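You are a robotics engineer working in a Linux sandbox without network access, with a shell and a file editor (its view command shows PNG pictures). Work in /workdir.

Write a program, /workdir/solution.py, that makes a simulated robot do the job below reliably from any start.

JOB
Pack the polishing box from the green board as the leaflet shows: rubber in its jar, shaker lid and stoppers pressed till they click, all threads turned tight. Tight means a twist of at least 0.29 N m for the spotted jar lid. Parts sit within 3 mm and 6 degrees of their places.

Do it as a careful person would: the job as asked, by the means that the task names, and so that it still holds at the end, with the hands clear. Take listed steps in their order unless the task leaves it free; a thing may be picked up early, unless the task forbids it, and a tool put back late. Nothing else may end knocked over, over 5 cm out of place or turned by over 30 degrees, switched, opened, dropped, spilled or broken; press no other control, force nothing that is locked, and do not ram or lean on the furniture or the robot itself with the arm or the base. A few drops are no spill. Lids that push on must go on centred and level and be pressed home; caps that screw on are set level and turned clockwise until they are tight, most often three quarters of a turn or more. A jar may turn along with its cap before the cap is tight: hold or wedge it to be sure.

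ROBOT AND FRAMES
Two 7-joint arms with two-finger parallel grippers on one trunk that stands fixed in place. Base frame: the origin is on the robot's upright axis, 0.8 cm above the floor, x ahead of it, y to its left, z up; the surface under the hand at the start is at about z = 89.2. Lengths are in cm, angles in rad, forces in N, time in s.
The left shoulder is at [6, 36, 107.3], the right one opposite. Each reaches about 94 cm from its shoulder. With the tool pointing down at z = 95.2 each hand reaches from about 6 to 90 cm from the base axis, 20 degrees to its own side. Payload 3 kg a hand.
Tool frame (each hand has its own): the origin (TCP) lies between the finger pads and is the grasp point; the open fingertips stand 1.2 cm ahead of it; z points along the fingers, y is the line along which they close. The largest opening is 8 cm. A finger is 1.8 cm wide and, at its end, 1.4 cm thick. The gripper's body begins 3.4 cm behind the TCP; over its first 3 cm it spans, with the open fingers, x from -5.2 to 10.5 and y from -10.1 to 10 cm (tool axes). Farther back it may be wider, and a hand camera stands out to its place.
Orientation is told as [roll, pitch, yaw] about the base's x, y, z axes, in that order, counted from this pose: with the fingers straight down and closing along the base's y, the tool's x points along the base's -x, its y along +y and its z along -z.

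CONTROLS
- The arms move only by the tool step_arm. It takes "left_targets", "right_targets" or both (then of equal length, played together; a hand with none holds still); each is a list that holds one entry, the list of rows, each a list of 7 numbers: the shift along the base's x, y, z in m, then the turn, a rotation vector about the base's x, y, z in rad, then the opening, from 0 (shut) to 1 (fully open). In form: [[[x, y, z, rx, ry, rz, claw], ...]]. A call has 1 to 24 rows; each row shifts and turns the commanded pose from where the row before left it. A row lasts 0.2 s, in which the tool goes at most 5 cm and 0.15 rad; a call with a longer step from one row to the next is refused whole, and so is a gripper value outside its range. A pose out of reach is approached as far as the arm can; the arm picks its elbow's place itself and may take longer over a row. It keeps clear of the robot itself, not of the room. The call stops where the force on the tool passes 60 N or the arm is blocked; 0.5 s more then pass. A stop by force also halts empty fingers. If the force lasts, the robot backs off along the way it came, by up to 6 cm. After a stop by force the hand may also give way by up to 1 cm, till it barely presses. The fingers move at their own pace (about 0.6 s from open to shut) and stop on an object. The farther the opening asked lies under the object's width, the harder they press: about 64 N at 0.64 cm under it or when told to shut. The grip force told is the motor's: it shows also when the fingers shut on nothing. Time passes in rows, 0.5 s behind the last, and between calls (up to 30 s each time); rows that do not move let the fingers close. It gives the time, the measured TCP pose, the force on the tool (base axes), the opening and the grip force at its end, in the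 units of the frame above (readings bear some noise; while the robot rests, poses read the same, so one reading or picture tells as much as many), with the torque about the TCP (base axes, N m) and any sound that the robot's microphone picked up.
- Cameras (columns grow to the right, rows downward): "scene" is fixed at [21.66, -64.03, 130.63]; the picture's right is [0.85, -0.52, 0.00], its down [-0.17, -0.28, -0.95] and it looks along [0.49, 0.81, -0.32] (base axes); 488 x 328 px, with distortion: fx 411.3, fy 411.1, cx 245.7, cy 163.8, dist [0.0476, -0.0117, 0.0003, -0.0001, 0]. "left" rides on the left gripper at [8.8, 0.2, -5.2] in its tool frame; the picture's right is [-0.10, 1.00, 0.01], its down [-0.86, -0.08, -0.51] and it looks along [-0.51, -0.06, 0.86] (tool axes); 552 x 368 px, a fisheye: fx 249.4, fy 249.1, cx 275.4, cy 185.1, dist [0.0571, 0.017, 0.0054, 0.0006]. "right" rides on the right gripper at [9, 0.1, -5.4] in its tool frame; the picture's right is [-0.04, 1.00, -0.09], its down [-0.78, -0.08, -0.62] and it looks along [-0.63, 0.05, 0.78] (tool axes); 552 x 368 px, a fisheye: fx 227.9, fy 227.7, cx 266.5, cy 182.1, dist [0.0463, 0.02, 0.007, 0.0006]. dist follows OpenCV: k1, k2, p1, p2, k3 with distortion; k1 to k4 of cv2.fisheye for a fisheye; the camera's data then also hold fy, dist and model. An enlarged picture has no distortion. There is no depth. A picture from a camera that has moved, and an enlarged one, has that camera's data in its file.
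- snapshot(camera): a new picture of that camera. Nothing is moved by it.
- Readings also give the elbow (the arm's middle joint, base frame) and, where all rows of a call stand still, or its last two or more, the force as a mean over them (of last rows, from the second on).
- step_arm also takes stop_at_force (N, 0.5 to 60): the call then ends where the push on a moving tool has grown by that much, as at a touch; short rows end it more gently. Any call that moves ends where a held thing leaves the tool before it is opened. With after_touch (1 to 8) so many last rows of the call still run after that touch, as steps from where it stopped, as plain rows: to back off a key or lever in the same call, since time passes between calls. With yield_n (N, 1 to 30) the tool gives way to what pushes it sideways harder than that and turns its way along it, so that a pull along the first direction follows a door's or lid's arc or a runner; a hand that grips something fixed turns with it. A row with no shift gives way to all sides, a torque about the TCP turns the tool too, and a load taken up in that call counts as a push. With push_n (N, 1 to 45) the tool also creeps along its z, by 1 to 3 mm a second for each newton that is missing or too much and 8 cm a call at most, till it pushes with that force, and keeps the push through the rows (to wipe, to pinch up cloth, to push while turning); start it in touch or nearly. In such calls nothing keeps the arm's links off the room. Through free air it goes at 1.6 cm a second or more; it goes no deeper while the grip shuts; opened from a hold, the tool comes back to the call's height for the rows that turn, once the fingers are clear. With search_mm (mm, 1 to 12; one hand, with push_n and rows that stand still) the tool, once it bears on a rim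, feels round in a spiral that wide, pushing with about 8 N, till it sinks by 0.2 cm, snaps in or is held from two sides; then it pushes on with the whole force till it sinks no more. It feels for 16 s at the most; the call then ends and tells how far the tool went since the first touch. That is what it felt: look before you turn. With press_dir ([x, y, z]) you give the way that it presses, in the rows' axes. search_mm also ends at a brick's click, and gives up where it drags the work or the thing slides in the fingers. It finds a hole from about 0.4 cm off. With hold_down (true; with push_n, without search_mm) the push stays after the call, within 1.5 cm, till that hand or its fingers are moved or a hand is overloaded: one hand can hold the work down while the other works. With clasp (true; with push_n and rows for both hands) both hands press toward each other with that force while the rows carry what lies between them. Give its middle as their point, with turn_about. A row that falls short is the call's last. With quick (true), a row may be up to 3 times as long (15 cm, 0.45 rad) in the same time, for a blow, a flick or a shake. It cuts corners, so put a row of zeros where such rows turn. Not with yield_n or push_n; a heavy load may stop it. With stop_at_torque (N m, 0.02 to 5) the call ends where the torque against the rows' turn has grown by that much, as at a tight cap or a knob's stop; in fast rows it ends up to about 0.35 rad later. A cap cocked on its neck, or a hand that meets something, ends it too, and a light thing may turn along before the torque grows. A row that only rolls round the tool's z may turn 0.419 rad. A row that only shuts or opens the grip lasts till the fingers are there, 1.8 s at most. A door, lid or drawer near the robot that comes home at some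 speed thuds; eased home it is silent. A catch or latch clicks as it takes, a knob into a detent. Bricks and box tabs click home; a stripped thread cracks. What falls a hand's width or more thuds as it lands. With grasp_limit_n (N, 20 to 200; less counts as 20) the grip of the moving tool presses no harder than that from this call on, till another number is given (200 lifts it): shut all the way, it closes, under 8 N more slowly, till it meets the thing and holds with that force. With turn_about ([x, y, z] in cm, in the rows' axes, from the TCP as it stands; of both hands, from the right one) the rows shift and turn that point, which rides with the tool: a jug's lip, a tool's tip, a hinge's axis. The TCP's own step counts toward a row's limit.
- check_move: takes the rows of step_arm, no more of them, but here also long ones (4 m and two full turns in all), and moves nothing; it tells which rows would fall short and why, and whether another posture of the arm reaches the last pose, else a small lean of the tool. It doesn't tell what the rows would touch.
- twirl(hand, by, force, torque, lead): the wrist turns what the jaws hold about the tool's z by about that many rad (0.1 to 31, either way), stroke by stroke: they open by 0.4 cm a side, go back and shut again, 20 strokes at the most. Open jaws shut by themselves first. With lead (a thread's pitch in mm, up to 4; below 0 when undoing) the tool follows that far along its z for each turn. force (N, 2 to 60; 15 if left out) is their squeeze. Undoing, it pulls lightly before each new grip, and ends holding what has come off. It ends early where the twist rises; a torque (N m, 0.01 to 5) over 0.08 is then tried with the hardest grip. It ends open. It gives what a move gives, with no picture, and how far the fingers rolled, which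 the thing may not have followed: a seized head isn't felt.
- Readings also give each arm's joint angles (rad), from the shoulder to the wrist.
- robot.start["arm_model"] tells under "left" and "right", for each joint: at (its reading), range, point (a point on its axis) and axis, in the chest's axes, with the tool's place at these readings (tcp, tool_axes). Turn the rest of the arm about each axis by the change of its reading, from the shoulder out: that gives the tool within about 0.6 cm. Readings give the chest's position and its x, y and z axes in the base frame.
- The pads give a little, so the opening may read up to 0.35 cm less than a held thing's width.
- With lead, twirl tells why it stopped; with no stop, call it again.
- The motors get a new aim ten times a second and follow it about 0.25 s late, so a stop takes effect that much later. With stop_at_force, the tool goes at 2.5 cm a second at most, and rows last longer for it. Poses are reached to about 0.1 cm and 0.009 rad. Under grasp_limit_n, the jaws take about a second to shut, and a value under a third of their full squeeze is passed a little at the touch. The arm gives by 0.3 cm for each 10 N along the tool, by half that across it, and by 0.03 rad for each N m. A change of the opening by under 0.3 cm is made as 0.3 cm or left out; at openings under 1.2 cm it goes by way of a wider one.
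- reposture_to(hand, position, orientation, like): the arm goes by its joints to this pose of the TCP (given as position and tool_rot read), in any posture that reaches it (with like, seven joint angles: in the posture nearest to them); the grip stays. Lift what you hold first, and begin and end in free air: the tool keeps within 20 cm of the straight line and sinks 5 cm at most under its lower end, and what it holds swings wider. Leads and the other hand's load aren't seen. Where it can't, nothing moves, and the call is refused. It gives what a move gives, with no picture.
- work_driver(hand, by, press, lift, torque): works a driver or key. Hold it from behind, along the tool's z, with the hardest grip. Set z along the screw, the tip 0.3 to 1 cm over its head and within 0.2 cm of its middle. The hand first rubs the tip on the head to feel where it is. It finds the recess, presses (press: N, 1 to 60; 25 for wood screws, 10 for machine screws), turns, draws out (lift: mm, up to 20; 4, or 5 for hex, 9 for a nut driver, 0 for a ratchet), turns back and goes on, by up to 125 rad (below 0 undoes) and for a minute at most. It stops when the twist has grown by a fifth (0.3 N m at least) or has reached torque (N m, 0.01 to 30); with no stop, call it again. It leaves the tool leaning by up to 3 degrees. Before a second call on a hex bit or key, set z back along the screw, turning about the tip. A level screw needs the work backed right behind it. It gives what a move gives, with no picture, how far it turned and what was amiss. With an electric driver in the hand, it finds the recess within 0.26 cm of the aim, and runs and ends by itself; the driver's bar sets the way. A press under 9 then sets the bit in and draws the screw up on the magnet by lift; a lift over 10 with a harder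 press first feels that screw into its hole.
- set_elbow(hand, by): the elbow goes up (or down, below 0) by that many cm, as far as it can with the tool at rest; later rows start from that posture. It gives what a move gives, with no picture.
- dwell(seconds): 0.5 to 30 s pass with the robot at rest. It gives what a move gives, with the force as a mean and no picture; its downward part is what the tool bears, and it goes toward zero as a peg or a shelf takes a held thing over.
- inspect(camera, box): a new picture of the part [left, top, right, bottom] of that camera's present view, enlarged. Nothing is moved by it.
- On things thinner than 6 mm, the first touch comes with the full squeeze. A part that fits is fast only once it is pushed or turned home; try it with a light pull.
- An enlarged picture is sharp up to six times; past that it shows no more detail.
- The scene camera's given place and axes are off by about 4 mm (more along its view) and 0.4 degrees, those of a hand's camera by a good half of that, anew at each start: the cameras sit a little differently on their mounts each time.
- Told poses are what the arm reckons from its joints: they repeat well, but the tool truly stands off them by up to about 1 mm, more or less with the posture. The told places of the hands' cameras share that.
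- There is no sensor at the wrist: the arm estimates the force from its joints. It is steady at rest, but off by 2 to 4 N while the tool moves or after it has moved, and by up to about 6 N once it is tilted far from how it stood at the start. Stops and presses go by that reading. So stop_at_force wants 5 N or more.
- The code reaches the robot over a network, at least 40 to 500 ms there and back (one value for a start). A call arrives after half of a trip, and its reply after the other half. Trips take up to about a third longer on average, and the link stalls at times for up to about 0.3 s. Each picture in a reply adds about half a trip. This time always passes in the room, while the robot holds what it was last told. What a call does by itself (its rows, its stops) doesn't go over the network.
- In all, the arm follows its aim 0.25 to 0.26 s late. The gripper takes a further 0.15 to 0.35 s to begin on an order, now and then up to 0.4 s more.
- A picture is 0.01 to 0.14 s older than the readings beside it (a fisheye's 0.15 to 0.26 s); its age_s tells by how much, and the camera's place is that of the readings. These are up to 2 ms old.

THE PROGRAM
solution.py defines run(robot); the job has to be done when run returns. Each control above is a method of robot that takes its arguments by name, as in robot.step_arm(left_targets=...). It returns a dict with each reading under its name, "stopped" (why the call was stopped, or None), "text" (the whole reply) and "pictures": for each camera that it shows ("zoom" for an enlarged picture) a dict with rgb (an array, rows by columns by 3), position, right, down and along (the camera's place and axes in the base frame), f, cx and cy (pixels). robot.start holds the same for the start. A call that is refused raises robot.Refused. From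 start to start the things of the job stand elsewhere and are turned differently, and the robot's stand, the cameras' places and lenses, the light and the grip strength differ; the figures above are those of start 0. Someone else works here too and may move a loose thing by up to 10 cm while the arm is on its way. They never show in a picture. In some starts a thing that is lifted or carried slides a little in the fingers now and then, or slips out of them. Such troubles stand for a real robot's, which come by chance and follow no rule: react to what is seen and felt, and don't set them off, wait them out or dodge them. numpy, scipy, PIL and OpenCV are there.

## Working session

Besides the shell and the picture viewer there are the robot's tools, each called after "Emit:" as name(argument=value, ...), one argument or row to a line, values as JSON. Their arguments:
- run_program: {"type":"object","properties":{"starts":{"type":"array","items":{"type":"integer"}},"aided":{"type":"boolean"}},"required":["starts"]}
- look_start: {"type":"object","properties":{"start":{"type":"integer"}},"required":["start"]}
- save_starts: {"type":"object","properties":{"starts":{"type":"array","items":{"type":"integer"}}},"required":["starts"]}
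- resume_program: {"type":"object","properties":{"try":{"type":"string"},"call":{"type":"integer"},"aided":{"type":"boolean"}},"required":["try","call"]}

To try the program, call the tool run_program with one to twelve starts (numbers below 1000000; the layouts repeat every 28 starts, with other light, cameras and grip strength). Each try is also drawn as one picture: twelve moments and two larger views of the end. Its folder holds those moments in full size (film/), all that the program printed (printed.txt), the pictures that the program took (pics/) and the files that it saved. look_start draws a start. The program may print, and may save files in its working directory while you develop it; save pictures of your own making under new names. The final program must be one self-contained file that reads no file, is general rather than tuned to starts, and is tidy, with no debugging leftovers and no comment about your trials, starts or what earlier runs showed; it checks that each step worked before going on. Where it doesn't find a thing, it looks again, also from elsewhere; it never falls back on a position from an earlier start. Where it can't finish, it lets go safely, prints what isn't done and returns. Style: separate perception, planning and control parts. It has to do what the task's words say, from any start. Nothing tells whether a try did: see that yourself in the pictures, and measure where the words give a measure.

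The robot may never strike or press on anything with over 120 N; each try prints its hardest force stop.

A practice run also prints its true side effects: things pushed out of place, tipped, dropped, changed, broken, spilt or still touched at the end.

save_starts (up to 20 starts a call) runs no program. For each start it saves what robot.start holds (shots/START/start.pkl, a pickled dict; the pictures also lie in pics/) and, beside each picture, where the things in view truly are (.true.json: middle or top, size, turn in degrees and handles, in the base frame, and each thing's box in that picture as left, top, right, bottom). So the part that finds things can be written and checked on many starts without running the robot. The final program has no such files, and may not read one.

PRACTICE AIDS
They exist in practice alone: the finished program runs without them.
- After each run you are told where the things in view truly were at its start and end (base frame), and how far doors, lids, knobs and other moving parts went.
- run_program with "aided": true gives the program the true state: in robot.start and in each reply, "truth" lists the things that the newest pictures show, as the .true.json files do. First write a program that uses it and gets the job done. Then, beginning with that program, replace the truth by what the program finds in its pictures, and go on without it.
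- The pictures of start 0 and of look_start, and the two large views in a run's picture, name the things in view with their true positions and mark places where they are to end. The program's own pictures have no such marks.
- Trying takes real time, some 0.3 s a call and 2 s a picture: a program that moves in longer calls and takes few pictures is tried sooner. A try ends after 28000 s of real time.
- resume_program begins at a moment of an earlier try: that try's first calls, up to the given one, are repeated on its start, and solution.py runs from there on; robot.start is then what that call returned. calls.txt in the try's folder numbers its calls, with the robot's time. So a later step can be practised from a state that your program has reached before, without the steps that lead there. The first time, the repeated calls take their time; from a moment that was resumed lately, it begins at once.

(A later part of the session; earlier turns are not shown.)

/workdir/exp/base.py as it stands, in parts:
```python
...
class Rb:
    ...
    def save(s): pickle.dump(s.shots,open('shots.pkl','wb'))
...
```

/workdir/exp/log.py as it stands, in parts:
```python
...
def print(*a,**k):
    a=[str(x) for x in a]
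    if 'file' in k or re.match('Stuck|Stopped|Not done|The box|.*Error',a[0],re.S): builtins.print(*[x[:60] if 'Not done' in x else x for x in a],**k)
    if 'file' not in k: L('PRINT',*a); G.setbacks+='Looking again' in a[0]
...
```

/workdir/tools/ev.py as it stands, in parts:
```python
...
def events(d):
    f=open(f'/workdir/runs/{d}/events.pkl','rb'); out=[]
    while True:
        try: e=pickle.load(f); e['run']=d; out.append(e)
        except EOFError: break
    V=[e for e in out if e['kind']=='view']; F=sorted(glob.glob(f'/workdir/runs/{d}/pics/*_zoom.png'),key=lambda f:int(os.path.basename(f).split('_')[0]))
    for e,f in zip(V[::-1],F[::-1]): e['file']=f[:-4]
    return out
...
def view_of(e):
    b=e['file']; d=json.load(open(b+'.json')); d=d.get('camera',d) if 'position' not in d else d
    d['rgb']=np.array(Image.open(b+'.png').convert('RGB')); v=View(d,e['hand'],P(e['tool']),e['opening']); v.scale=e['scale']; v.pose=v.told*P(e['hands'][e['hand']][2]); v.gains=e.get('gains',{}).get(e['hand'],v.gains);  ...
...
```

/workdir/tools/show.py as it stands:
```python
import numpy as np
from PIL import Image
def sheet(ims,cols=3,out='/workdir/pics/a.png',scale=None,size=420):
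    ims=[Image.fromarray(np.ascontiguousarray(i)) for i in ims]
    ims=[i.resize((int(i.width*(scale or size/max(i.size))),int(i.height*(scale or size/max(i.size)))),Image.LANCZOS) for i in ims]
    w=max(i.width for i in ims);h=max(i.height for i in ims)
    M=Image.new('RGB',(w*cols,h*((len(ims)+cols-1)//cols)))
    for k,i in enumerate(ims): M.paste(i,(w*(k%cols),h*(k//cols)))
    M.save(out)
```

```bash
cd /workdir && cat src/58_plan.py
```

```text
GAP, LEAST_ROOM = 0.3, 0.12
RESTING, MISHAP, CLEARING, AWKWARD, BLOCKED = 1.0, 1.5, 2.5, 3.5, 20.0


@dataclass
class Seat:
    """Where a part is to be put down.

    It goes straight down by depth to get there, and may be let go as much as short above it.
    """
    pose: Pose
    depth: float = 0.0
    short: float = 0.0
    step: Step = None


@dataclass
class Reach:
    """A hand at a part: the tool's pose and opening, and whether loose parts are in its way."""
    hand: str
    tool: Pose
    opening: float
    hindered: bool


@dataclass
class Move:
    """One carry: a hand takes the part with this grasp and puts it in the seat; with no grasp, it drags it there.

    reaches holds its pick and its place, then those of the carry that is to follow, if any.
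    """
    part: Part
    grasp: Grasp
    seat: Seat
    reaches: list
    cost: float

    def followed_by(self, second, detour):
        return replace(self, reaches=self.reaches + second.reaches, cost=self.cost + second.cost + detour)


@dataclass
class Options:
    """One hand's reaches for each grasp (rows) and each symmetric twin of a part's pose (columns)."""
    hand: str
    p: np.ndarray
    R: np.ndarray
    opening: np.ndarray
    cost: np.ndarray
    hindered: np.ndarray

    @property
    def usable(self):
        return self.cost.min(1) < BLOCKED

    def best(self, row):
        at = row, self.cost[row].argmin()
        return Reach(self.hand, Pose(self.p[at], self.R[at]), self.opening[at], self.hindered[at])


def retreat_of(tool):
    """The way up, per cm of height, that keeps the same distance from both pads."""
    way = Z - tool.R[2, 1] * tool.R[:, 1]
    return way / way[2]


def fingertip(axes):
    """The point of the shut fingertips, in the tool's frame, that first touches level ground."""
    return np.clip(-20 * axes[2], -1, 1) * [0.75, 1.1, TIP]


def squared(shape, held, grasp):
    """A part's pose in the tool's frame once the closing jaws have centred and turned it."""
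    planned = grasp.tool.inverse()
    axes = shape.aligned(held.R, planned.R)
    pivot = PAD_MIDDLE * Z + (held.p[1] - planned.p[1]) * Y
    held = Pose(held.p, axes).turned(shortest_turn(axes @ planned.R[1], Y), pivot)
    return held.shifted((planned.p[1] - held.p[1]) * Y)


def cheapest_first(moves):
    return sorted(moves, key=lambda move: move.cost)


class Planner:
    """Works out how to carry one part through the scene as it is now."""

    def __init__(self, scene, arms, part, grasps=None):
        self.scene, self.arms, self.part, self.grasps = scene, arms, part, grasps or part.kind.grasps
        self.relief = Relief(scene, part)
        self.cleared = Relief(scene, part, *scene.loose)

    def rate(self, arm, p, R, opening, lift=0.5, gap=1.0):
        """The cost of going down to each tool pose from lift above it, and whether loose parts have to go first.

        Past BLOCKED, the cost tells how far the pose is from being possible.
        """
        low, high = arm.postures(p, R), arm.postures(p + lift * Z, R)
        strain = np.maximum(low.cost, high.cost) + 0.8 * angle_between(R[:, :, 2], -Z) ** 2
        for mishap in self.part.mishaps:
            strain += MISHAP * (norm(p - mishap.p) < 2) * (np.sum(R * mishap.R, (1, 2)) > 2.8)
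        costs, doubtful = [], np.isfinite(strain)
        for relief, extra in ((self.relief, 0), (self.cleared, CLEARING)):
            room = np.where(doubtful, gap, np.where(low.spare < 0.1, low.spare - 3, -np.inf))
            for batch in np.array_split(np.flatnonzero(doubtful), doubtful.sum() // 200 + 1):
                room[batch] = np.minimum(room[batch], relief.room(arm, p[batch], R[batch], opening[batch]))
            cramp = 0.2 / room.clip(LEAST_ROOM) - 0.2
            costs.append(np.where(room > LEAST_ROOM, strain + extra + cramp, BLOCKED + 1 - room))
            doubtful &= room <= LEAST_ROOM
        return np.minimum(*costs), costs[1] < costs[0]

    def options(self, hand, seat, wanted=True):
        """The ways to hold the part in the seat with each of the wanted grasps."""
        twins = seat.pose.R @ self.part.kind.shape.symmetries
        offsets, axes = stack([grasp.tool for grasp in self.grasps])
        p, R = seat.pose.p + np.einsum("sij,gj->gsi", twins, offsets), twins @ axes[:, None]
        opening = np.outer([min(grasp.width + 2 * GAP, WIDEST) for grasp in self.grasps], np.ones(len(twins)))
        these = np.reshape(wanted, (-1, 1)) & (R[..., 2, 2] < -0.3) & (abs(R[..., 2, 1]) < 0.6)
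        cost, hindered, rise = np.full(these.shape, np.inf), np.zeros_like(these), np.zeros(these.shape)
        if seat.short:
            sinkage = self.relief.finger_sinkage(p[these], R[these], opening[these], 0.25)[0]
            rise[these] = (sinkage + 0.17).clip(0, seat.short)
            p[..., 2] += rise
        lift = np.maximum(seat.depth - rise[these], 0)[:, None] + 0.5
        cost[these], hindered[these] = self.rate(self.arms[hand], p[these], R[these], opening[these], lift)
        return Options(hand, p, R, opening, cost + rise, hindered)

    def nudge(self, picks):
        """Adjusts the best of the picks to a cramped place: the jaws may close a little askew and off centre."""
        rows, columns = np.unravel_index(picks.cost.argsort(None)[:120], picks.cost.shape)
        widths = np.array([self.grasps[row].width for row in rows])
        limits = np.array([(min(0.17, 0.4 / width), min(0.25, 0.7 / width), min(2, (WIDEST - width) / 2 - 0.15),
                            0.07, 0.2, GAP - LEAST_ROOM) for width in widths])
        standing = isinstance(self.part.kind.shape, Lathe) and abs(self.part.pose.axis[2]) > 0.9
        axes = picks.R[rows, columns]
        middles = picks.p[rows, columns] + PAD_MIDDLE * axes[:, :, 2]
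        changes, random = np.zeros(limits.shape), np.random.default_rng(0)
        for count, spread in zip(np.geomspace(120, 8, 10).astype(int), np.geomspace(0.9, 0.1, 10)):
            k = np.resize(picks.cost[rows, columns].argsort()[:count], 480)
            jitter = spread * random.standard_normal((480, 6)) * (random.random((480, 6)) < 0.6)
            tried = (changes[k] + jitter).clip(-1, 1)
            roll, twist, aside, pitch, ahead, closer = (tried * limits[k]).T
            R = (Rotation.from_rotvec(twist[:, None] * Z).as_matrix() @ axes[k]
                 @ Rotation.from_rotvec(np.c_[roll, pitch, 0 * roll]).as_matrix())
            jaws = R[:, :, 1]
            p = middles[k] - PAD_MIDDLE * R[:, :, 2] + aside[:, None] * jaws + ahead[:, None] * np.cross(jaws, Z)
            gap = GAP - abs(closer)
            opening = widths[k] + 2 * (gap + abs(aside)) + 0.6 * abs(roll) + (0 if standing else 1.5 * abs(twist))
            cost, hindered = self.rate(self.arms[picks.hand], p, R, opening, gap=gap)
            pinched = np.where(hindered, self.cleared.pinches(p, R, opening, widths[k]),
                               self.relief.pinches(p, R, opening, widths[k]))
            cost += np.where(cost < BLOCKED, 0.3, 0.01) * np.sum(tried[:, :5] ** 2, 1)
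            cost += BLOCKED * ((opening > WIDEST) | (pinched & (cost < BLOCKED)))
            for i in cost.argsort():
                at = rows[k[i]], columns[k[i]]
                if cost[i] < picks.cost[at]:
                    picks.p[at], picks.R[at], picks.opening[at] = p[i], R[i], opening[i]
                    picks.cost[at], picks.hindered[at], changes[k[i]] = cost[i], hindered[i], tried[i]

    @cached_property
    def picks(self):
        picks = [self.options(hand, self.seat_at(self.part.pose)) for hand in self.arms]
        if min(pick.cost.min() for pick in picks) > CLEARING:
            for pick in picks:
                if pick.cost.min() < BLOCKED + 6:
                    self.nudge(pick)
        return picks

    def seat_at(self, pose):
        """The seat of the part when it rests at this pose."""
        shape = self.part.kind.shape
        if isinstance(shape, Lathe) and abs(pose.axis[2]) < 0.999:
            across = unit(np.cross(Z, pose.axis))
            pose = Pose(pose.p, np.c_[np.cross(across, pose.axis), across, pose.axis])
        foot = pose.p[2] - shape.lift(pose.R) - self.scene.board.p[2]
        return Seat(pose, max([0] + [hole.rim - foot for hole in HOLES if self.scene.covers(hole, pose.p)]))

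    def carries(self, picks, seat, places=None):
        """The cheapest moves from the picks to the seat, for several grasps of each hand."""
        moves = []
        for pick in picks:
            if pick.usable.any():
                place = places[pick.hand] if places else self.options(pick.hand, seat, pick.usable)
                costs = pick.cost.min(1) + place.cost.min(1) + [grasp.cost for grasp in self.grasps]
                moves += [Move(self.part, self.grasps[row], seat, [pick.best(row), place.best(row)], costs[row])
                          for row in costs.argsort()[:12] if costs[row] < BLOCKED]
        return cheapest_first(moves)

    def free_spots(self):
        """Points on the board and next to it, and how far each lies from the nearest thing."""
        spots, rooms = [], []
        for height, xs, ys in ((0, (-25, 25), (-9, 9)), (TABLE, (-24, 35), (-19, 6))):
            places = grid(steps(*xs, 1), steps(*ys, 1))
            bare = (self.relief.heights <= max(height, -0.1)).astype(np.uint8)
            distances = cv2.distanceTransform(bare, cv2.DIST_L2, 5).reshape(-1)
            rooms.append(distances[self.relief.cells(*places.T)] * Relief.CELL)
            spots.append(self.scene.board.apply(np.c_[places, np.full(len(places), height)]))
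        return np.vstack(spots), np.concatenate(rooms)

    def resting_poses(self, reserved=np.zeros((0, 3))):
        """Poses in which the part can rest on roomy spots of the board or next to it, clear of the reserved points."""
        shape, (spots, rooms) = self.part.kind.shape, self.free_spots()
        stretch = np.min([norm(spots - arm.shoulder) for arm in self.arms.values()], 0)
        remote = 0.5 * (stretch - 76).clip(0) + 0.04 * norm(spots - self.part.pose.p)
        for rest in self.part.kind.safe_rests:
            low = reserved[reserved[:, 2] < self.scene.board.p[2] + 2 * shape.lift(rest) + 2]
            room = np.minimum(rooms, KDTree(low[:, :2]).query(spots[:, :2])[0] - 3)
            appeal = np.where(room > 2, room.clip(0, 7) - remote, -np.inf)
            upright = isinstance(shape, Lathe) and abs(rest[2, 2]) > 0.99
            for _ in range(5):
                spot = spots[appeal.argmax()]
                for heading in [0] if upright else np.arange(12 if isinstance(shape, Lathe) else 6) * np.pi / 6:
                    pose = Pose(spot + shape.lift(rest) * Z, turn(heading * Z) @ rest)
                    skin = pose.apply(shape.skin[::7])
                    free = self.relief.depth(skin, 1.0).max() < 0.05
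                    if appeal.max() > -5 and free and np.ptp(self.scene.ground(skin)) < 0.05:
                        yield pose
                appeal[norm(spots - spot) < 11] = -np.inf

    def tipped(self, pose):
        """The seat from which a stopper, let go with its cork still raised, falls into this lying pose."""
        axes = turn(0.39 * np.cross(Z, pose.axis)) @ pose.R
        shape = self.part.kind.shape
        return self.seat_at(Pose(pose.p + (shape.lift(axes) - shape.lift(pose.R)) * Z, axes))

    def moves(self, seat):
        """Moves to the seat or, where that is awkward, to a resting place on the way; best first."""
        places = {hand: self.options(hand, seat) for hand in self.arms}
        moves = self.carries(self.picks, seat, places)
        if moves and moves[0].cost < AWKWARD + seat.short:
            return moves
        detour = RESTING * (1 + 1.5 * self.part.carries)
        for pose in self.resting_poses():
            stop = self.seat_at(pose)
            upturned = self.part.kind is STOPPER and self.part.pose.axis[2] < -0.5 and abs(pose.axis[2]) < 0.1
            firsts = self.carries(self.picks, self.tipped(pose) if upturned else stop)[:3]
            if firsts and firsts[0].cost < min([move.cost for move in moves], default=np.inf):
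                picks = [self.options(hand, stop, places[hand].usable) for hand in self.arms]
                for second in self.carries(picks, seat, places)[:1]:
                    moves += [first.followed_by(second, detour) for first in firsts]
        return cheapest_first(moves)

    def drags(self, inset):
        """Moves that slide the part under the shut fingertips to where it is easier to take, best first."""
        hand = min(self.arms, key=lambda name: norm(self.part.pose.p - self.arms[name].shoulder))
        starts, moves = self.touches(hand, self.part.pose, inset)[:8], []
        for pick, seat in self.slides[:6] if starts else []:
            ends = self.touches(hand, seat.pose, inset)
            for start in starts:
                for end in sorted(ends, key=lambda end: -np.sum(end.R * start.R))[:4]:
                    p, R = stack([start.toward(end, share) for share in steps(0, 1, 0.1)])
                    costs, hindered = self.rate(self.arms[hand], p, R, np.zeros(len(R)))
                    if start.is_near(end, np.inf, 0.5):
                        reaches = [Reach(hand, tool, 0.0, hindered.any()) for tool in (start, end)]
                        moves.append(Move(self.part, None, seat, reaches, costs.max() + pick))
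        return cheapest_first(move for move in moves if move.cost < BLOCKED)

    @cached_property
    def slides(self):
        """The seats that the part can slide to and where it is easier to take, each after its cost; best first."""
        pose, present, slides = self.part.pose, min(BLOCKED, *(pick.cost.min() for pick in self.picks)), []
        skin = pose.apply(self.part.kind.shape.skin[::7])
        outward = unit((skin - pose.p) * [1, 1, 0])
        for heading, length in grid(np.arange(36) * np.pi / 18, (2, 3.5, 6)):
            way = steps(0, length, 0.5)[1:, None] * level(heading)
            seat = self.seat_at(pose.shifted(way[-1]))
            grazes = [self.relief.depth(swept, 0).max() > 0.2 or np.ptp(self.scene.ground(swept)) > 0.05
                      for swept in (skin + margin * outward + way[:, None] for margin in (-0.3, 0, 0.3))]
            if not grazes[0]:
                pick = min(self.options(hand, seat).cost.min() for hand in self.arms)
                slides += [(pick + 0.1 * length + 1.5 * sum(grazes), seat)] * bool(pick < present - 0.5)
        return sorted(slides, key=lambda slide: slide[0])

    def touches(self, hand, pose, inset):
        """Tool poses for bearing on the top of the part at this pose, best first.

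        A wide top is touched on the near side, but inset by so many times its height lest it tips.
        """
        arm, shape = self.arms[hand], self.part.kind.shape
        outward = heading_of(pose.p - arm.shoulder)
        top = np.r_[pose.p[:2], pose.apply(shape.skin)[:, 2].max()]
        if isinstance(shape, Lathe) and pose.axis[2] > 0.9:
            top -= max(shape.radius - inset * shape.height, 0) * level(outward)
        R = np.array([tool_axes(lean * level(outward - np.pi / 2 + aside), spin) for lean, aside, spin in
                      grid(steps(0, 0.9, 0.05), steps(-0.9, 0.9, 0.1), np.arange(60) * np.pi / 30)])
        p = top - [axes @ fingertip(axes) for axes in R]
        costs = self.rate(arm, p, R, np.zeros(len(R)))[0]
        return [Pose(p[i], R[i]) for i in costs.argsort() if costs[i] < BLOCKED]

    def removals(self, reserved):
        """Moves that set the part down clear of the reserved points, best first."""
        seats = map(self.seat_at, self.resting_poses(reserved))
        moves = (move for seat in seats for move in self.carries(self.picks, seat)[:4])
        return cheapest_first(move for move in moves if not any(reach.hindered for reach in move.reaches))

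    def unloading(self, hand):
        """The best seat, and the tool's pose there, to put the part down with the only grasp; or None."""
        places = [(self.options(hand, self.seat_at(pose)), self.seat_at(pose)) for pose in self.resting_poses()]
        for place, seat in sorted(places, key=lambda pair: pair[0].cost.min()):
            if place.usable[0] and not place.best(0).hindered:
                return seat, place.best(0).tool
        return None

    def space(self, reaches):
        """Points of hand and arm at these reaches."""
        return np.vstack([np.vstack([reach.tool.apply(cloud_of(HAND_BOXES + finger_boxes(reach.opening), 0.8)),
                                     self.arms[reach.hand].cloud(*stack([reach.tool]))[0]]) for reach in reaches])

    def blockers(self, reaches):
        """The loose parts that come near the hand or arm at these reaches, the worst first."""
        space, overlaps = self.space(reaches), {}
        for other in self.scene.others(self.part):
            skin = other.pose.apply(other.kind.shape.skin[::10])
            gaps = KDTree(space[space[:, 2] < skin[:, 2].max() + 0.4, :2]).query(skin[:, :2])[0]
            if not other.packed and gaps.min() < 1.4:
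                overlaps[other] = np.exp(-2 * gaps).mean()
        return sorted(overlaps, key=overlaps.get, reverse=True)

    def plan(self, seat):
        """Moves that bring the part nearer to its seat, best first: carries, then drags."""
        yield from itertools.islice(self.unhindered(self.moves(seat)), 30)
        for inset in (1.4, 1.0, 0.7):
            yield from itertools.islice(self.unhindered(self.drags(inset)), 12)

    def unhindered(self, moves):
        """The moves or, where loose parts hinder one, moves that take those away."""
        tried = []
        for move in moves:
            hindered = [reach for reach in move.reaches if reach.hindered]
            if not hindered:
                yield move
            elif len(tried) < 6:
                for blocker in self.blockers(hindered):
                    tried.append(blocker)
                    yield from Planner(self.scene, self.arms, blocker).removals(self.space(move.reaches))[:8]
```

```bash
cd /workdir && grep -v "^ *[0-9]* inspect\|^ *[0-9]* [0-9]*s [lr]" runs/048_start176/log.txt | head -60 | cut -c1-200; cat > exp/v176.py <<'EOF'
from ev import *
E=events('048_start176'); V=[e for e in E if e['kind']=='view']
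print(V[20]['gains'])
ims=[]
for i in (5,6,7,12,13,14):
    v=view_of(V[i]); ims.append(cv2.resize(v.rgb,(640,int(640*v.rgb.shape[0]/v.rgb.shape[1])))); print(i,V[i]['hand'],V[i]['stack'],v.rgb.shape,v.rgb.mean((0,1)))
h=max(i.shape[0] for i in ims); ims=[np.pad(i,((0,h-i.shape[0]),(0,0),(0,0))) for i in ims]
Image.fromarray(np.vstack([np.hstack(ims[:3]),np.hstack(ims[3:])])).save('pics/a.png')
EOF
./py exp/v176.py
```

```text
 44 set_elbow [43.25, -17.85, 124.0] SW19 ez135 q[0.1, -0.8, 0.3, 2.5, 0.1, 1.0, -2.8] 
 48 set_elbow [40.93, -23.95, 122.81] SW16 ez133 q[0.1, -0.9, 0.2, 2.6, 0.1, 1.0, -1.9] 
 52 set_elbow [47.6, -4.36, 122.25] SW14 ez138 q[-1.3, -0.2, 2.0, 1.5, -0.2, 1.8, 0.3] 
 > locate spotted jar lid: [73.52, 35.68, 91.18] tilt 15 err [0.12, -0.02, 0.08] true tilt 14
  55 set_elbow [38.0, -51.91, 122.3] SW-31 ez135 q[-2.8, 0.8, 2.6, 2.3, -0.3, 1.6, -0.1] 
 < locate spotted jar lid: [73.51, 35.7, 91.22] tilt 15 err [0.11, 0.0, 0.12] true tilt 14
 > locate jar: [71.93, 26.69, 94.44] tilt 0 err [0.03, -0.11, 0.04] true tilt 0
 < locate jar: [71.92, 26.69, 94.43] tilt 0 err [0.02, -0.11, 0.03] true tilt 0
 > locate brush: [65.16, 32.41, 97.36] tilt 0 err [0.06, -0.09, 0.06] true tilt 0
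  125 set_elbow [47.12, -27.03, 123.87] SW-13 ez139 q[-2.6, 0.5, 2.8, 2.1, 0.1, 1.4, 0.2] 
  131 set_elbow [38.05, -51.91, 122.25] SW-34 ez135 q[-2.8, 0.8, 2.6, 2.3, -0.4, 1.6, -0.1] 
  140 set_elbow [38.39, 6.18, 123.2] SW-13 ez139 q[0.3, -0.4, 0.5, 2.0, -0.1, 1.5, 0.4] 
  152 reposture_to [38.05, -51.93, 122.25] SW-4 ez138 q[-0.3, -0.6, -0.1, 2.3, 0.0, 1.5, -0.4] 
  161 set_elbow [27.42, -7.58, 122.33] SW16 ez139 q[0.5, -0.4, 0.5, 2.0, -0.1, 1.9, 0.5] 
  164 set_elbow [38.0, -51.8, 122.32] SW-15 ez137 q[-0.1, -0.7, -0.3, 2.3, -0.2, 1.5, -0.3] 
 < locate brush: [65.2, 32.4, 97.35] tilt 0 err [0.1, -0.1, 0.05] true tilt 0
 > locate rubber: [88.55, 29.7, 92.56] tilt 0 err [-0.15, -0.2, 0.06] true tilt 0
 < locate rubber: [81.03, 8.54, 92.71] tilt 90 err [-7.67, -21.36, 0.21] true tilt 0
 > locate stopper: [45.33, -7.75, 90.82] tilt 10 err [0.33, -0.25, -0.08] true tilt 0
 < locate stopper: [45.19, -7.53, 90.91] tilt 0 err [0.19, -0.03, 0.01] true tilt 0
< survey box [64.72, 5.45, 91.06] -110.1 true [([64.6, 5.5, 93.5], -110.0)] clutter 4029
spirit bottle: [66.82, -26.04, 95.99] tilt 0 err [0.22, -0.14, 0.09] true tilt 0
oil bottle: [47.6, -18.75, 95.96] tilt 0 err [0.1, -0.15, 0.06] true tilt 0
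polish bottle: [67.42, -15.06, 95.97] tilt 0 err [0.22, -0.06, 0.07] true tilt 0
spotted jar lid: [73.51, 35.7, 91.22] tilt 15 err [0.11, 0.0, 0.12] true tilt 14
cork block: [57.22, -21.09, 93.26] tilt 0 err [0.12, -0.09, 0.06] true tilt 0
shellac stick: [55.88, -12.94, 91.71] tilt 90 err [0.18, -0.14, 0.01] true tilt 90
shaker: [64.36, 21.83, 93.26] tilt 0 err [0.06, -0.07, 0.06] true tilt 0
jar: [71.92, 26.69, 94.43] tilt 0 err [0.02, -0.11, 0.03] true tilt 0
shaker lid: [80.14, 26.06, 91.6] tilt 0 err [0.04, -0.04, 0.0] true tilt 0
brush: [65.2, 32.4, 97.35] tilt 0 err [0.1, -0.1, 0.05] true tilt 0
rubber: [81.03, 8.54, 92.71] tilt 90 err [-7.67, -21.36, 0.21] true tilt 0
stopper: [40.72, -18.43, 90.92] tilt 0 err [0.12, -0.13, 0.02] true tilt 0
stopper: [60.44, -15.57, 92.13] tilt 0 err [0.14, -0.07, 0.03] true tilt 0
stopper: [45.19, -7.53, 90.91] tilt 0 err [0.19, -0.03, 0.01] true tilt 0
> advance =========== ['jar'] call 287 t 546 cpu 180
 > run jar: [71.92, 26.69, 94.43] tilt 0 err [0.02, -0.11, 0.03] true tilt 0 left leans [8, 8] w 5.0 at [0.05, 0.0, 3.55] cost 0.9 to [63.62, 13.51, 96.66] SEAT
  < take jar: [71.96, 26.72, 94.44] tilt 0 err [0.06, 0.02, 0.04] true tilt 0
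  < regard jar: [63.44, 13.55, 101.58] tilt 0 err [0.04, -0.05, -0.02] true tilt 1 match 1.03
  < sighted_place [-0.03, -0.02, 0.0]
  < regard jar: [63.6, 13.48, 100.04] tilt 0 err [0.1, -0.02, 0.04] true tilt 0 match 1.01
  < sighted_place [-0.05, -0.02, 0.0]
  > lower [63.62, 13.46, 100.26]
  < lower True left -0.03
 < run jar: [63.62, 13.51, 96.66] tilt 0 err [0.02, 0.01, 0.06] true tilt 0
  < shows_down True [1.2, 0.14]
 < confirm jar: [63.62, 13.51, 96.66] tilt 0 err [0.02, 0.01, 0.06] true tilt 0
> advance =========== ['jar'] call 308 t 588 cpu 183
> advance =========== ['rubber'] call 308 t 588 cpu 183
 > locate rubber: [81.03, 8.54, 92.71] tilt 90 err [-7.67, -21.36, 0.21] true tilt 0
  384 set_elbow [32.06, 5.03, 120.03] SW-14 ez138 q[0.7, -0.5, 0.4, 2.3, -0.6, 1.4, -0.9] 
  387 set_elbow [38.11, 51.78, 122.32] SW15 ez137 q[-0.1, -0.7, -0.3, 2.3, -0.2, 1.5, -0.3] 
  396 set_elbow [27.5, -7.49, 122.44] SW14 ez139 q[0.5, -0.4, 0.5, 2.0, -0.1, 1.9, 0.5] 
 < locate rubber: [41.85, -35.16, 91.51] tilt 90 err [-46.85, -65.06, -0.99] true tilt 0
 > run rubber: [41.85, -35.16, 91.51] tilt 90 err [-46.85, -65.06, -0.99] true tilt 0 left leans [-22, 68] w 2.76 at [0.32, 0.0, 2.23] cost 6.0 to [63.62, 13.51, 96.29] SEAT
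   ! take the rubber is not where it was
  ! run the rubber is not where it was
 PRINT Looking again: the rubber is not where it was.
 < follow_box [64.65, 5.4, 91.06] true [64.6, 5.5, 93.5] board [64.82, 5.34, 91.06] true [64.8, 5.4, 91.7]
 > locate rubber: [41.85, -35.16, 91.51] tilt 90 err [-46.85, -65.06, -0.99] true tilt 0
{'left': array([1.03, 0.99, 0.98]), 'right': array([0.95, 1.04, 1.02])}
5 left ['survey'] (552, 552, 3) [212.88 179.77 159.53]
6 left ['survey'] (552, 552, 3) [206.91 166.32 149.26]
7 left ['survey'] (552, 552, 3) [208.61 174.3  152.03]
12 right ['survey'] (552, 552, 3) [97.13 79.08 72.68]
13 right ['survey'] (552, 552, 3) [88.94 72.12 68.35]
14 right ['survey'] (552, 552, 3) [84.65 69.53 65.69]
```

View /workdir/pics/a.png

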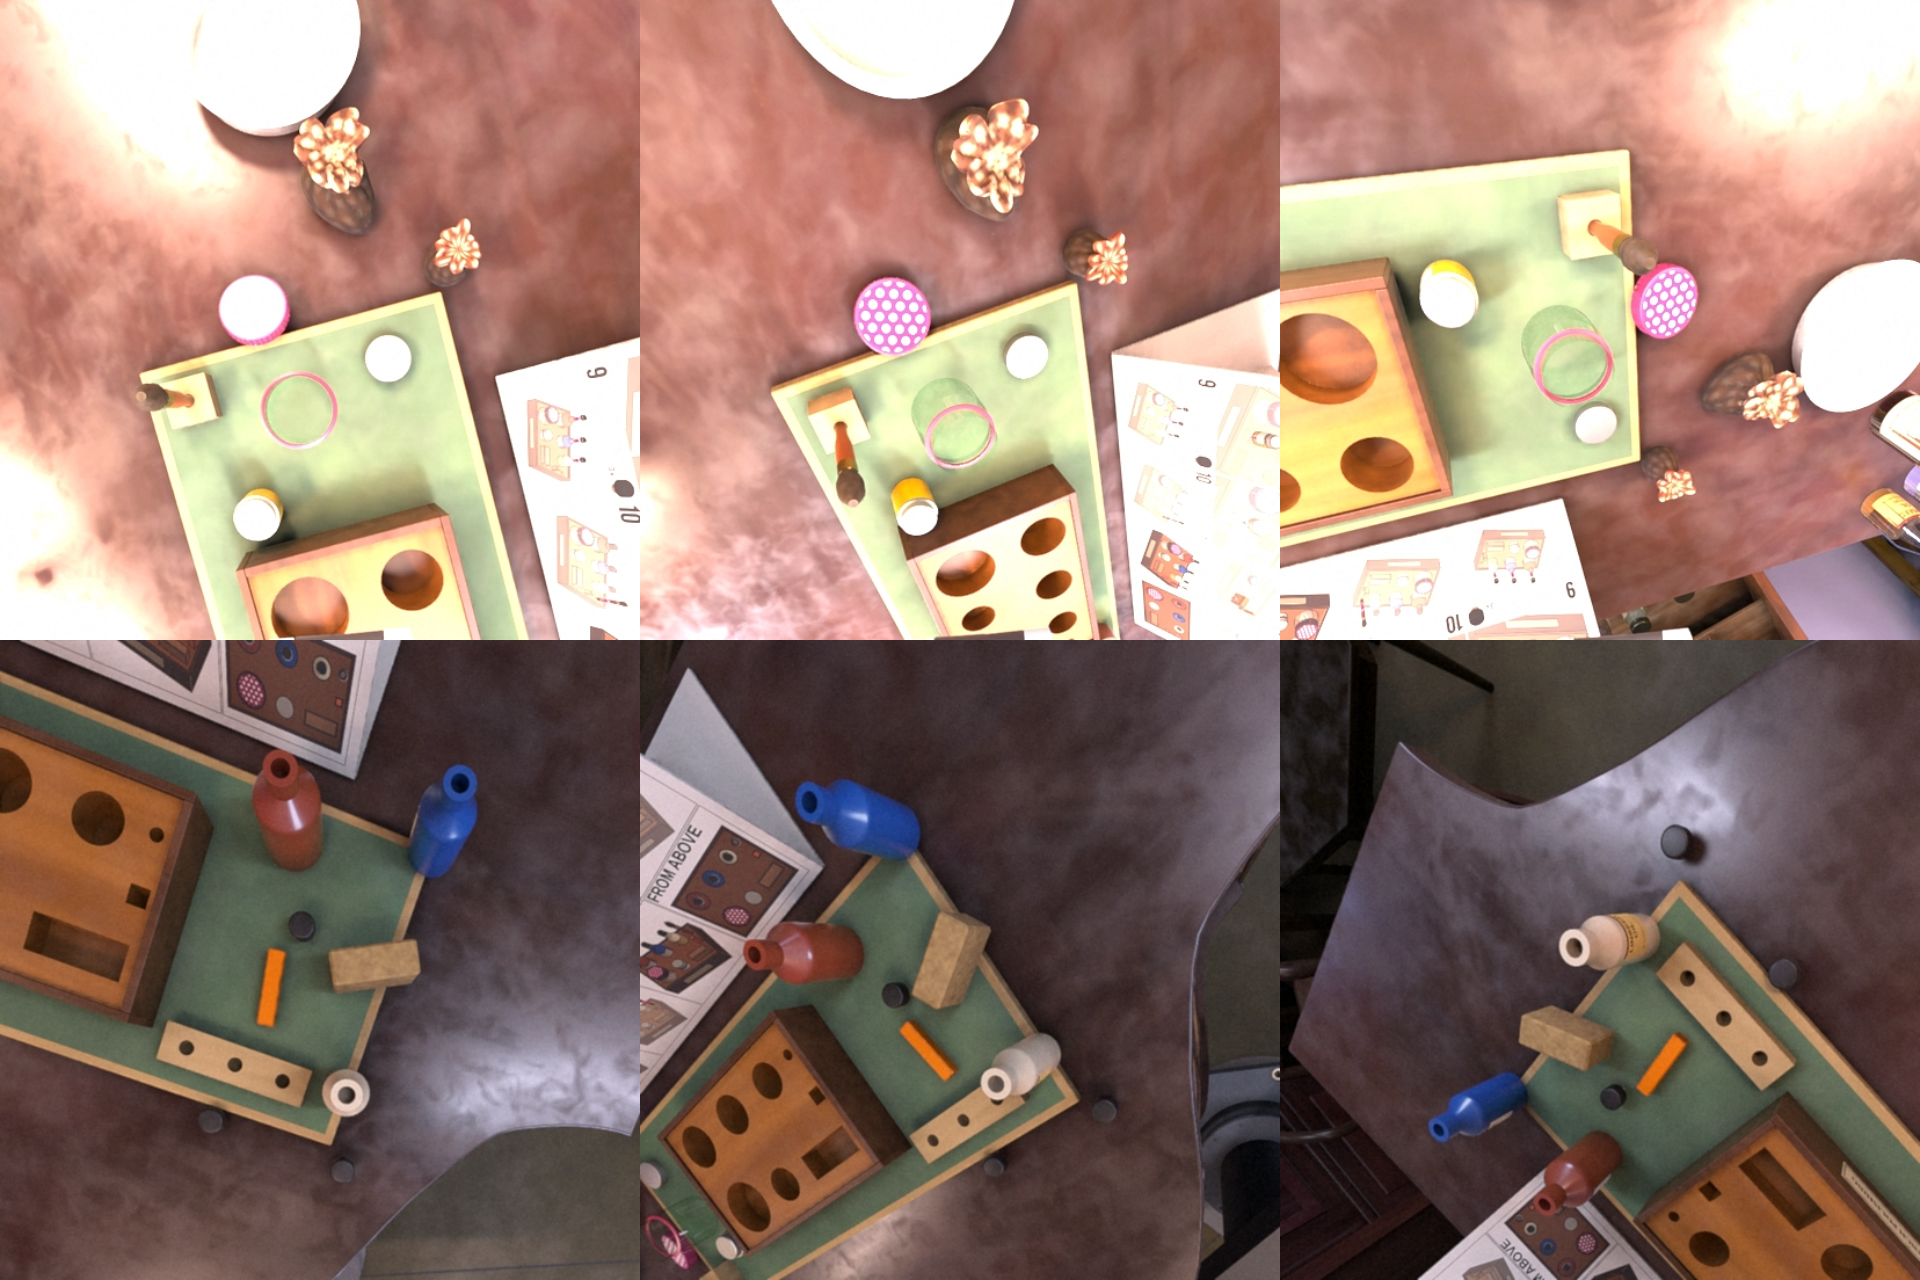

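```bash
cd /workdir && cat src/30_view.py; grep -n "def white_balance" -A22 src/*.py | cut -d- -f3- | cut -c1-150
```

```text
# ======================================================================================
# Perception
# ======================================================================================

CHANNELS = np.array([[0.4, 0.4, 0.2], [1.2, -1.2, 0], [0, 1.2, -1.2]], np.float32)


class View:
    """A picture with its camera, and the pose and opening of the hand that carries it."""

    def __init__(self, picture, hand=None, tool=None, opening=0.0, distance=42.0):
        self.rgb = np.ascontiguousarray(picture["rgb"])
        self.told = Pose(picture["position"], np.c_[picture["right"], picture["down"], picture["along"]])
        self.pose, self.gains = self.told, np.ones(3)
        self.focal = np.array([picture["f"], picture.get("fy", picture["f"])])
        self.centre = np.array([picture["cx"], picture["cy"]])
        self.size = np.array(self.rgb.shape[1::-1])
        self.model, self.dist = picture.get("model"), picture.get("dist")
        self.hand, self.tool, self.opening, self.scale = hand, tool, opening, picture["f"] / distance
        self.smooth = cv2.GaussianBlur(self.rgb.astype(np.float32), (0, 0), 0.7) @ CHANNELS.T
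        self.maps = {}

    def project(self, points, pose=None):
        q = (pose or self.pose).local(points)
        if self.model == "fisheye":
            r = np.maximum(norm(q[..., :2]), 1e-9)
            angle = np.minimum(np.arctan2(r, q[..., 2]), 1.5)
            scale = angle * np.polyval([*self.dist[::-1], 1], angle ** 2) / r
        else:
            scale = 1 / np.maximum(q[..., 2], 0.1)
            if self.model:
                r2 = np.minimum((norm(q[..., :2]) * scale) ** 2, 2)
                scale = scale * (1 + self.dist[0] * r2 + self.dist[1] * r2 ** 2)
        return q[..., :2] * scale[..., None] * self.focal + self.centre

    def cast(self, pixels, heights):
        """The points at these heights that the pixels of an enlarged picture show."""
        rays = np.c_[(pixels - self.centre) / self.focal, np.ones(len(pixels))] @ self.pose.R.T
        return self.pose.p + rays * ((heights - self.pose.p[2]) / rays[:, 2])[:, None]

    def scale_at(self, point):
        """Pixels per cm at this point."""
        return self.focal[0] / max(self.pose.local(point)[2], 1.0)

    def frames(self, points):
        pixels = self.project(points)
        return ((pixels > 3) & (pixels < self.size - 4)).all(-1)

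    def stencil(self, points, width):
        """A mask of the pixels within about width cm of the points."""
        mask = np.zeros(self.rgb.shape[:2], np.uint8)
        columns, rows = np.round(self.project(points[self.frames(points)])).astype(int).T
        mask[rows, columns] = 1
        return cv2.dilate(mask, disc(width * self.scale + 0.5))

    def shows(self, points):
        """Which points lie inside the picture and are not behind the camera's own hand."""
        seen = self.frames(points)
        if self.tool is not None:
            low, high = np.array(finger_boxes(self.opening) + [PALM]).transpose(1, 0, 2)
            seen &= ~crosses_box(self.tool.local(points)[..., None, :], self.tool.local(self.pose.p),
                                 low - 0.12, high + 0.12).any(-1)
        return seen

    def snap(self, points, tangents, reach):
        """Looks across each edge point for the nearest clear edge within reach pixels.

        Gives the pixels found, the edges' normals in the picture and weights from 0 to 1.
        """
        pixels = self.project(points)
        along = unit(self.project(points + 0.01 * tangents) - pixels)
        across = along[:, ::-1] * [1, -1]
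        offsets = np.arange(-np.ceil(reach) - 2, np.ceil(reach) + 2.1, 0.5)
        spots = (pixels[:, None, None] + offsets[:, None, None] * across[:, None, None]
                 + np.arange(-3, 3.1, 1.5)[:, None] * along[:, None, None])
        profile = sample(self.smooth, spots).mean(2)
        contrast = norm(profile[:, 4:] - profile[:, :-4]) / (profile[..., 0].mean(1)[:, None] + 12)
        left, middle, right, offsets = contrast[:, :-2], contrast[:, 1:-1], contrast[:, 2:], offsets[3:-3]
        clear = middle ** 2 / (middle ** 2 + 0.07 ** 2) * ((middle >= left) & (middle > right))
        best = (clear * middle ** 0.2 * np.exp(-(offsets / reach) ** 2)).argmax(1)
        left, middle, right, clear = (a[np.arange(len(best)), best] for a in (left, middle, right, clear))
        fine = np.clip(0.25 * (left - right) / np.minimum(left - 2 * middle + right, -1e-6), -0.25, 0.25)
        return pixels + (offsets[best] + fine)[:, None] * across, across, clear


def sample(image, pixels):
    """The image's values at these pixels, interpolated."""
    count = pixels.size // 2
    padded = np.zeros((count // 256 + 1, 256, 2), np.float32)
    padded.reshape(-1, 2)[:count] = pixels.reshape(-1, 2)
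    values = cv2.remap(image, padded, None, cv2.INTER_LINEAR, borderMode=cv2.BORDER_REPLICATE)
    return values.reshape(-1, *image.shape[2:])[:count].reshape(*pixels.shape[:-1], *image.shape[2:])


def edge_map(view, slack):
    """For eight directions, how clear an edge runs within slack pixels of each pixel."""
    slack = int(np.clip(round(slack), 1, 16))
    if ("edges", slack) not in view.maps:
        image = cv2.GaussianBlur(view.smooth, (0, 0), 0.5 + 0.1 * slack)
        light = cv2.blur(image[..., 0], (9, 9)) + 12
        dx, dy = (cv2.Sobel(image, -1, *order, scale=0.25 + 0.012 * slack) for order in ((1, 0), (0, 1)))
        xx, yy, xy = (np.sum(a * b, -1) / light ** 2 for a, b in ((dx, dx), (dy, dy), (dx, dy)))
        layers = []
        for angle in np.arange(8) * np.pi / 4:
            aligned = np.maximum((xx - yy) * np.float32(np.cos(angle)) + 2 * xy * np.float32(np.sin(angle)), 0)
            layer = aligned ** 3 / ((xx + yy) ** 2 + 1e-12) / (xx + yy + 0.07 ** 2)
            widened = cv2.dilate((255 * layer).astype(np.uint8), disc(slack - 1))
            layers.append(cv2.GaussianBlur(widened, (0, 0), 0.5 * slack))
        view.maps["edges", slack] = np.stack(layers)
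    return view.maps["edges", slack]


def edge_votes(view, points, tangents, shifts, slack):
    """How well the edges show in the view for each shift of them, allowing slack cm."""
    layers = edge_map(view, slack * view.scale_at(points.mean(0)))
    along = view.project(points + 0.01 * tangents) - view.project(points)
    layer = np.round(heading_of(along) * 8 / np.pi + 4).astype(int) % 8
    pixels = np.round(view.project(points + shifts[:, None])).astype(int)
    inside = ((pixels >= 0) & (pixels < view.size)).all(-1)
    pixels = pixels * inside[..., None]
    return np.where(inside, layers[layer, pixels[..., 1], pixels[..., 0]], 70).mean(1) / 255


def edge_equations(view, points, tangents, reach):
    """For each edge point: how the picture's edge moves with the point, the misfit in pixels,
    and a weight that fades for faint and for distant edges."""
    found, across, clear = view.snap(points, tangents, reach)
    pixels = view.project(points)
    slopes = np.stack([np.sum((view.project(points + 0.01 * e) - pixels) * across, -1) / 0.01 for e in np.eye(3)], -1)
    misfit = np.sum((found - pixels) * across, -1)
    return slopes, misfit, clear / (1 + (2 * misfit / reach) ** 2) ** 2

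src/35_box.py:115:def white_balance(views, leaflet):
    """The gains for a camera's colours that give the leaflet's paper the tint at which the paints are told."""
    sheet = leaflet.apply(grid(steps(-1, 1, 0.02), steps(-1, 1, 0.03))[:, [0, 1, 1]] * LEAFLET.half)
    colours = np.vstack([sample(view.rgb, view.project(sheet[view.shows(sheet)])) for view in views])
    if len(colours) < 200:
        return np.ones(3)
    paper = np.median(colours[colours.min(1) >= np.percentile(colours.min(1), 60)], 0) + 1
    return (PAPER * paper.mean() / paper).clip(0.8, 1.25)


def calibrate(views, box):
    """Finds how a hand's camera truly sits, from its views of the box, whose height is known.

    Gives the camera's offset from its told pose, and the box's pose.
    """
    points, tangents = pocket_edges(POCKETS, 0.25)
    sightings = []
    for view in views:
        pose, match = fit_drawing(box, points, tangents, [view], (22, 22, 16, 12, 8, 6, 4, 3, 2), 5.0)
        if match > 0.5:
            seen = view.shows(pose.apply(points))
            sightings.append((view, points[seen], *view.snap(pose.apply(points[seen]), tangents[seen] @ pose.R.T, 2)))
```

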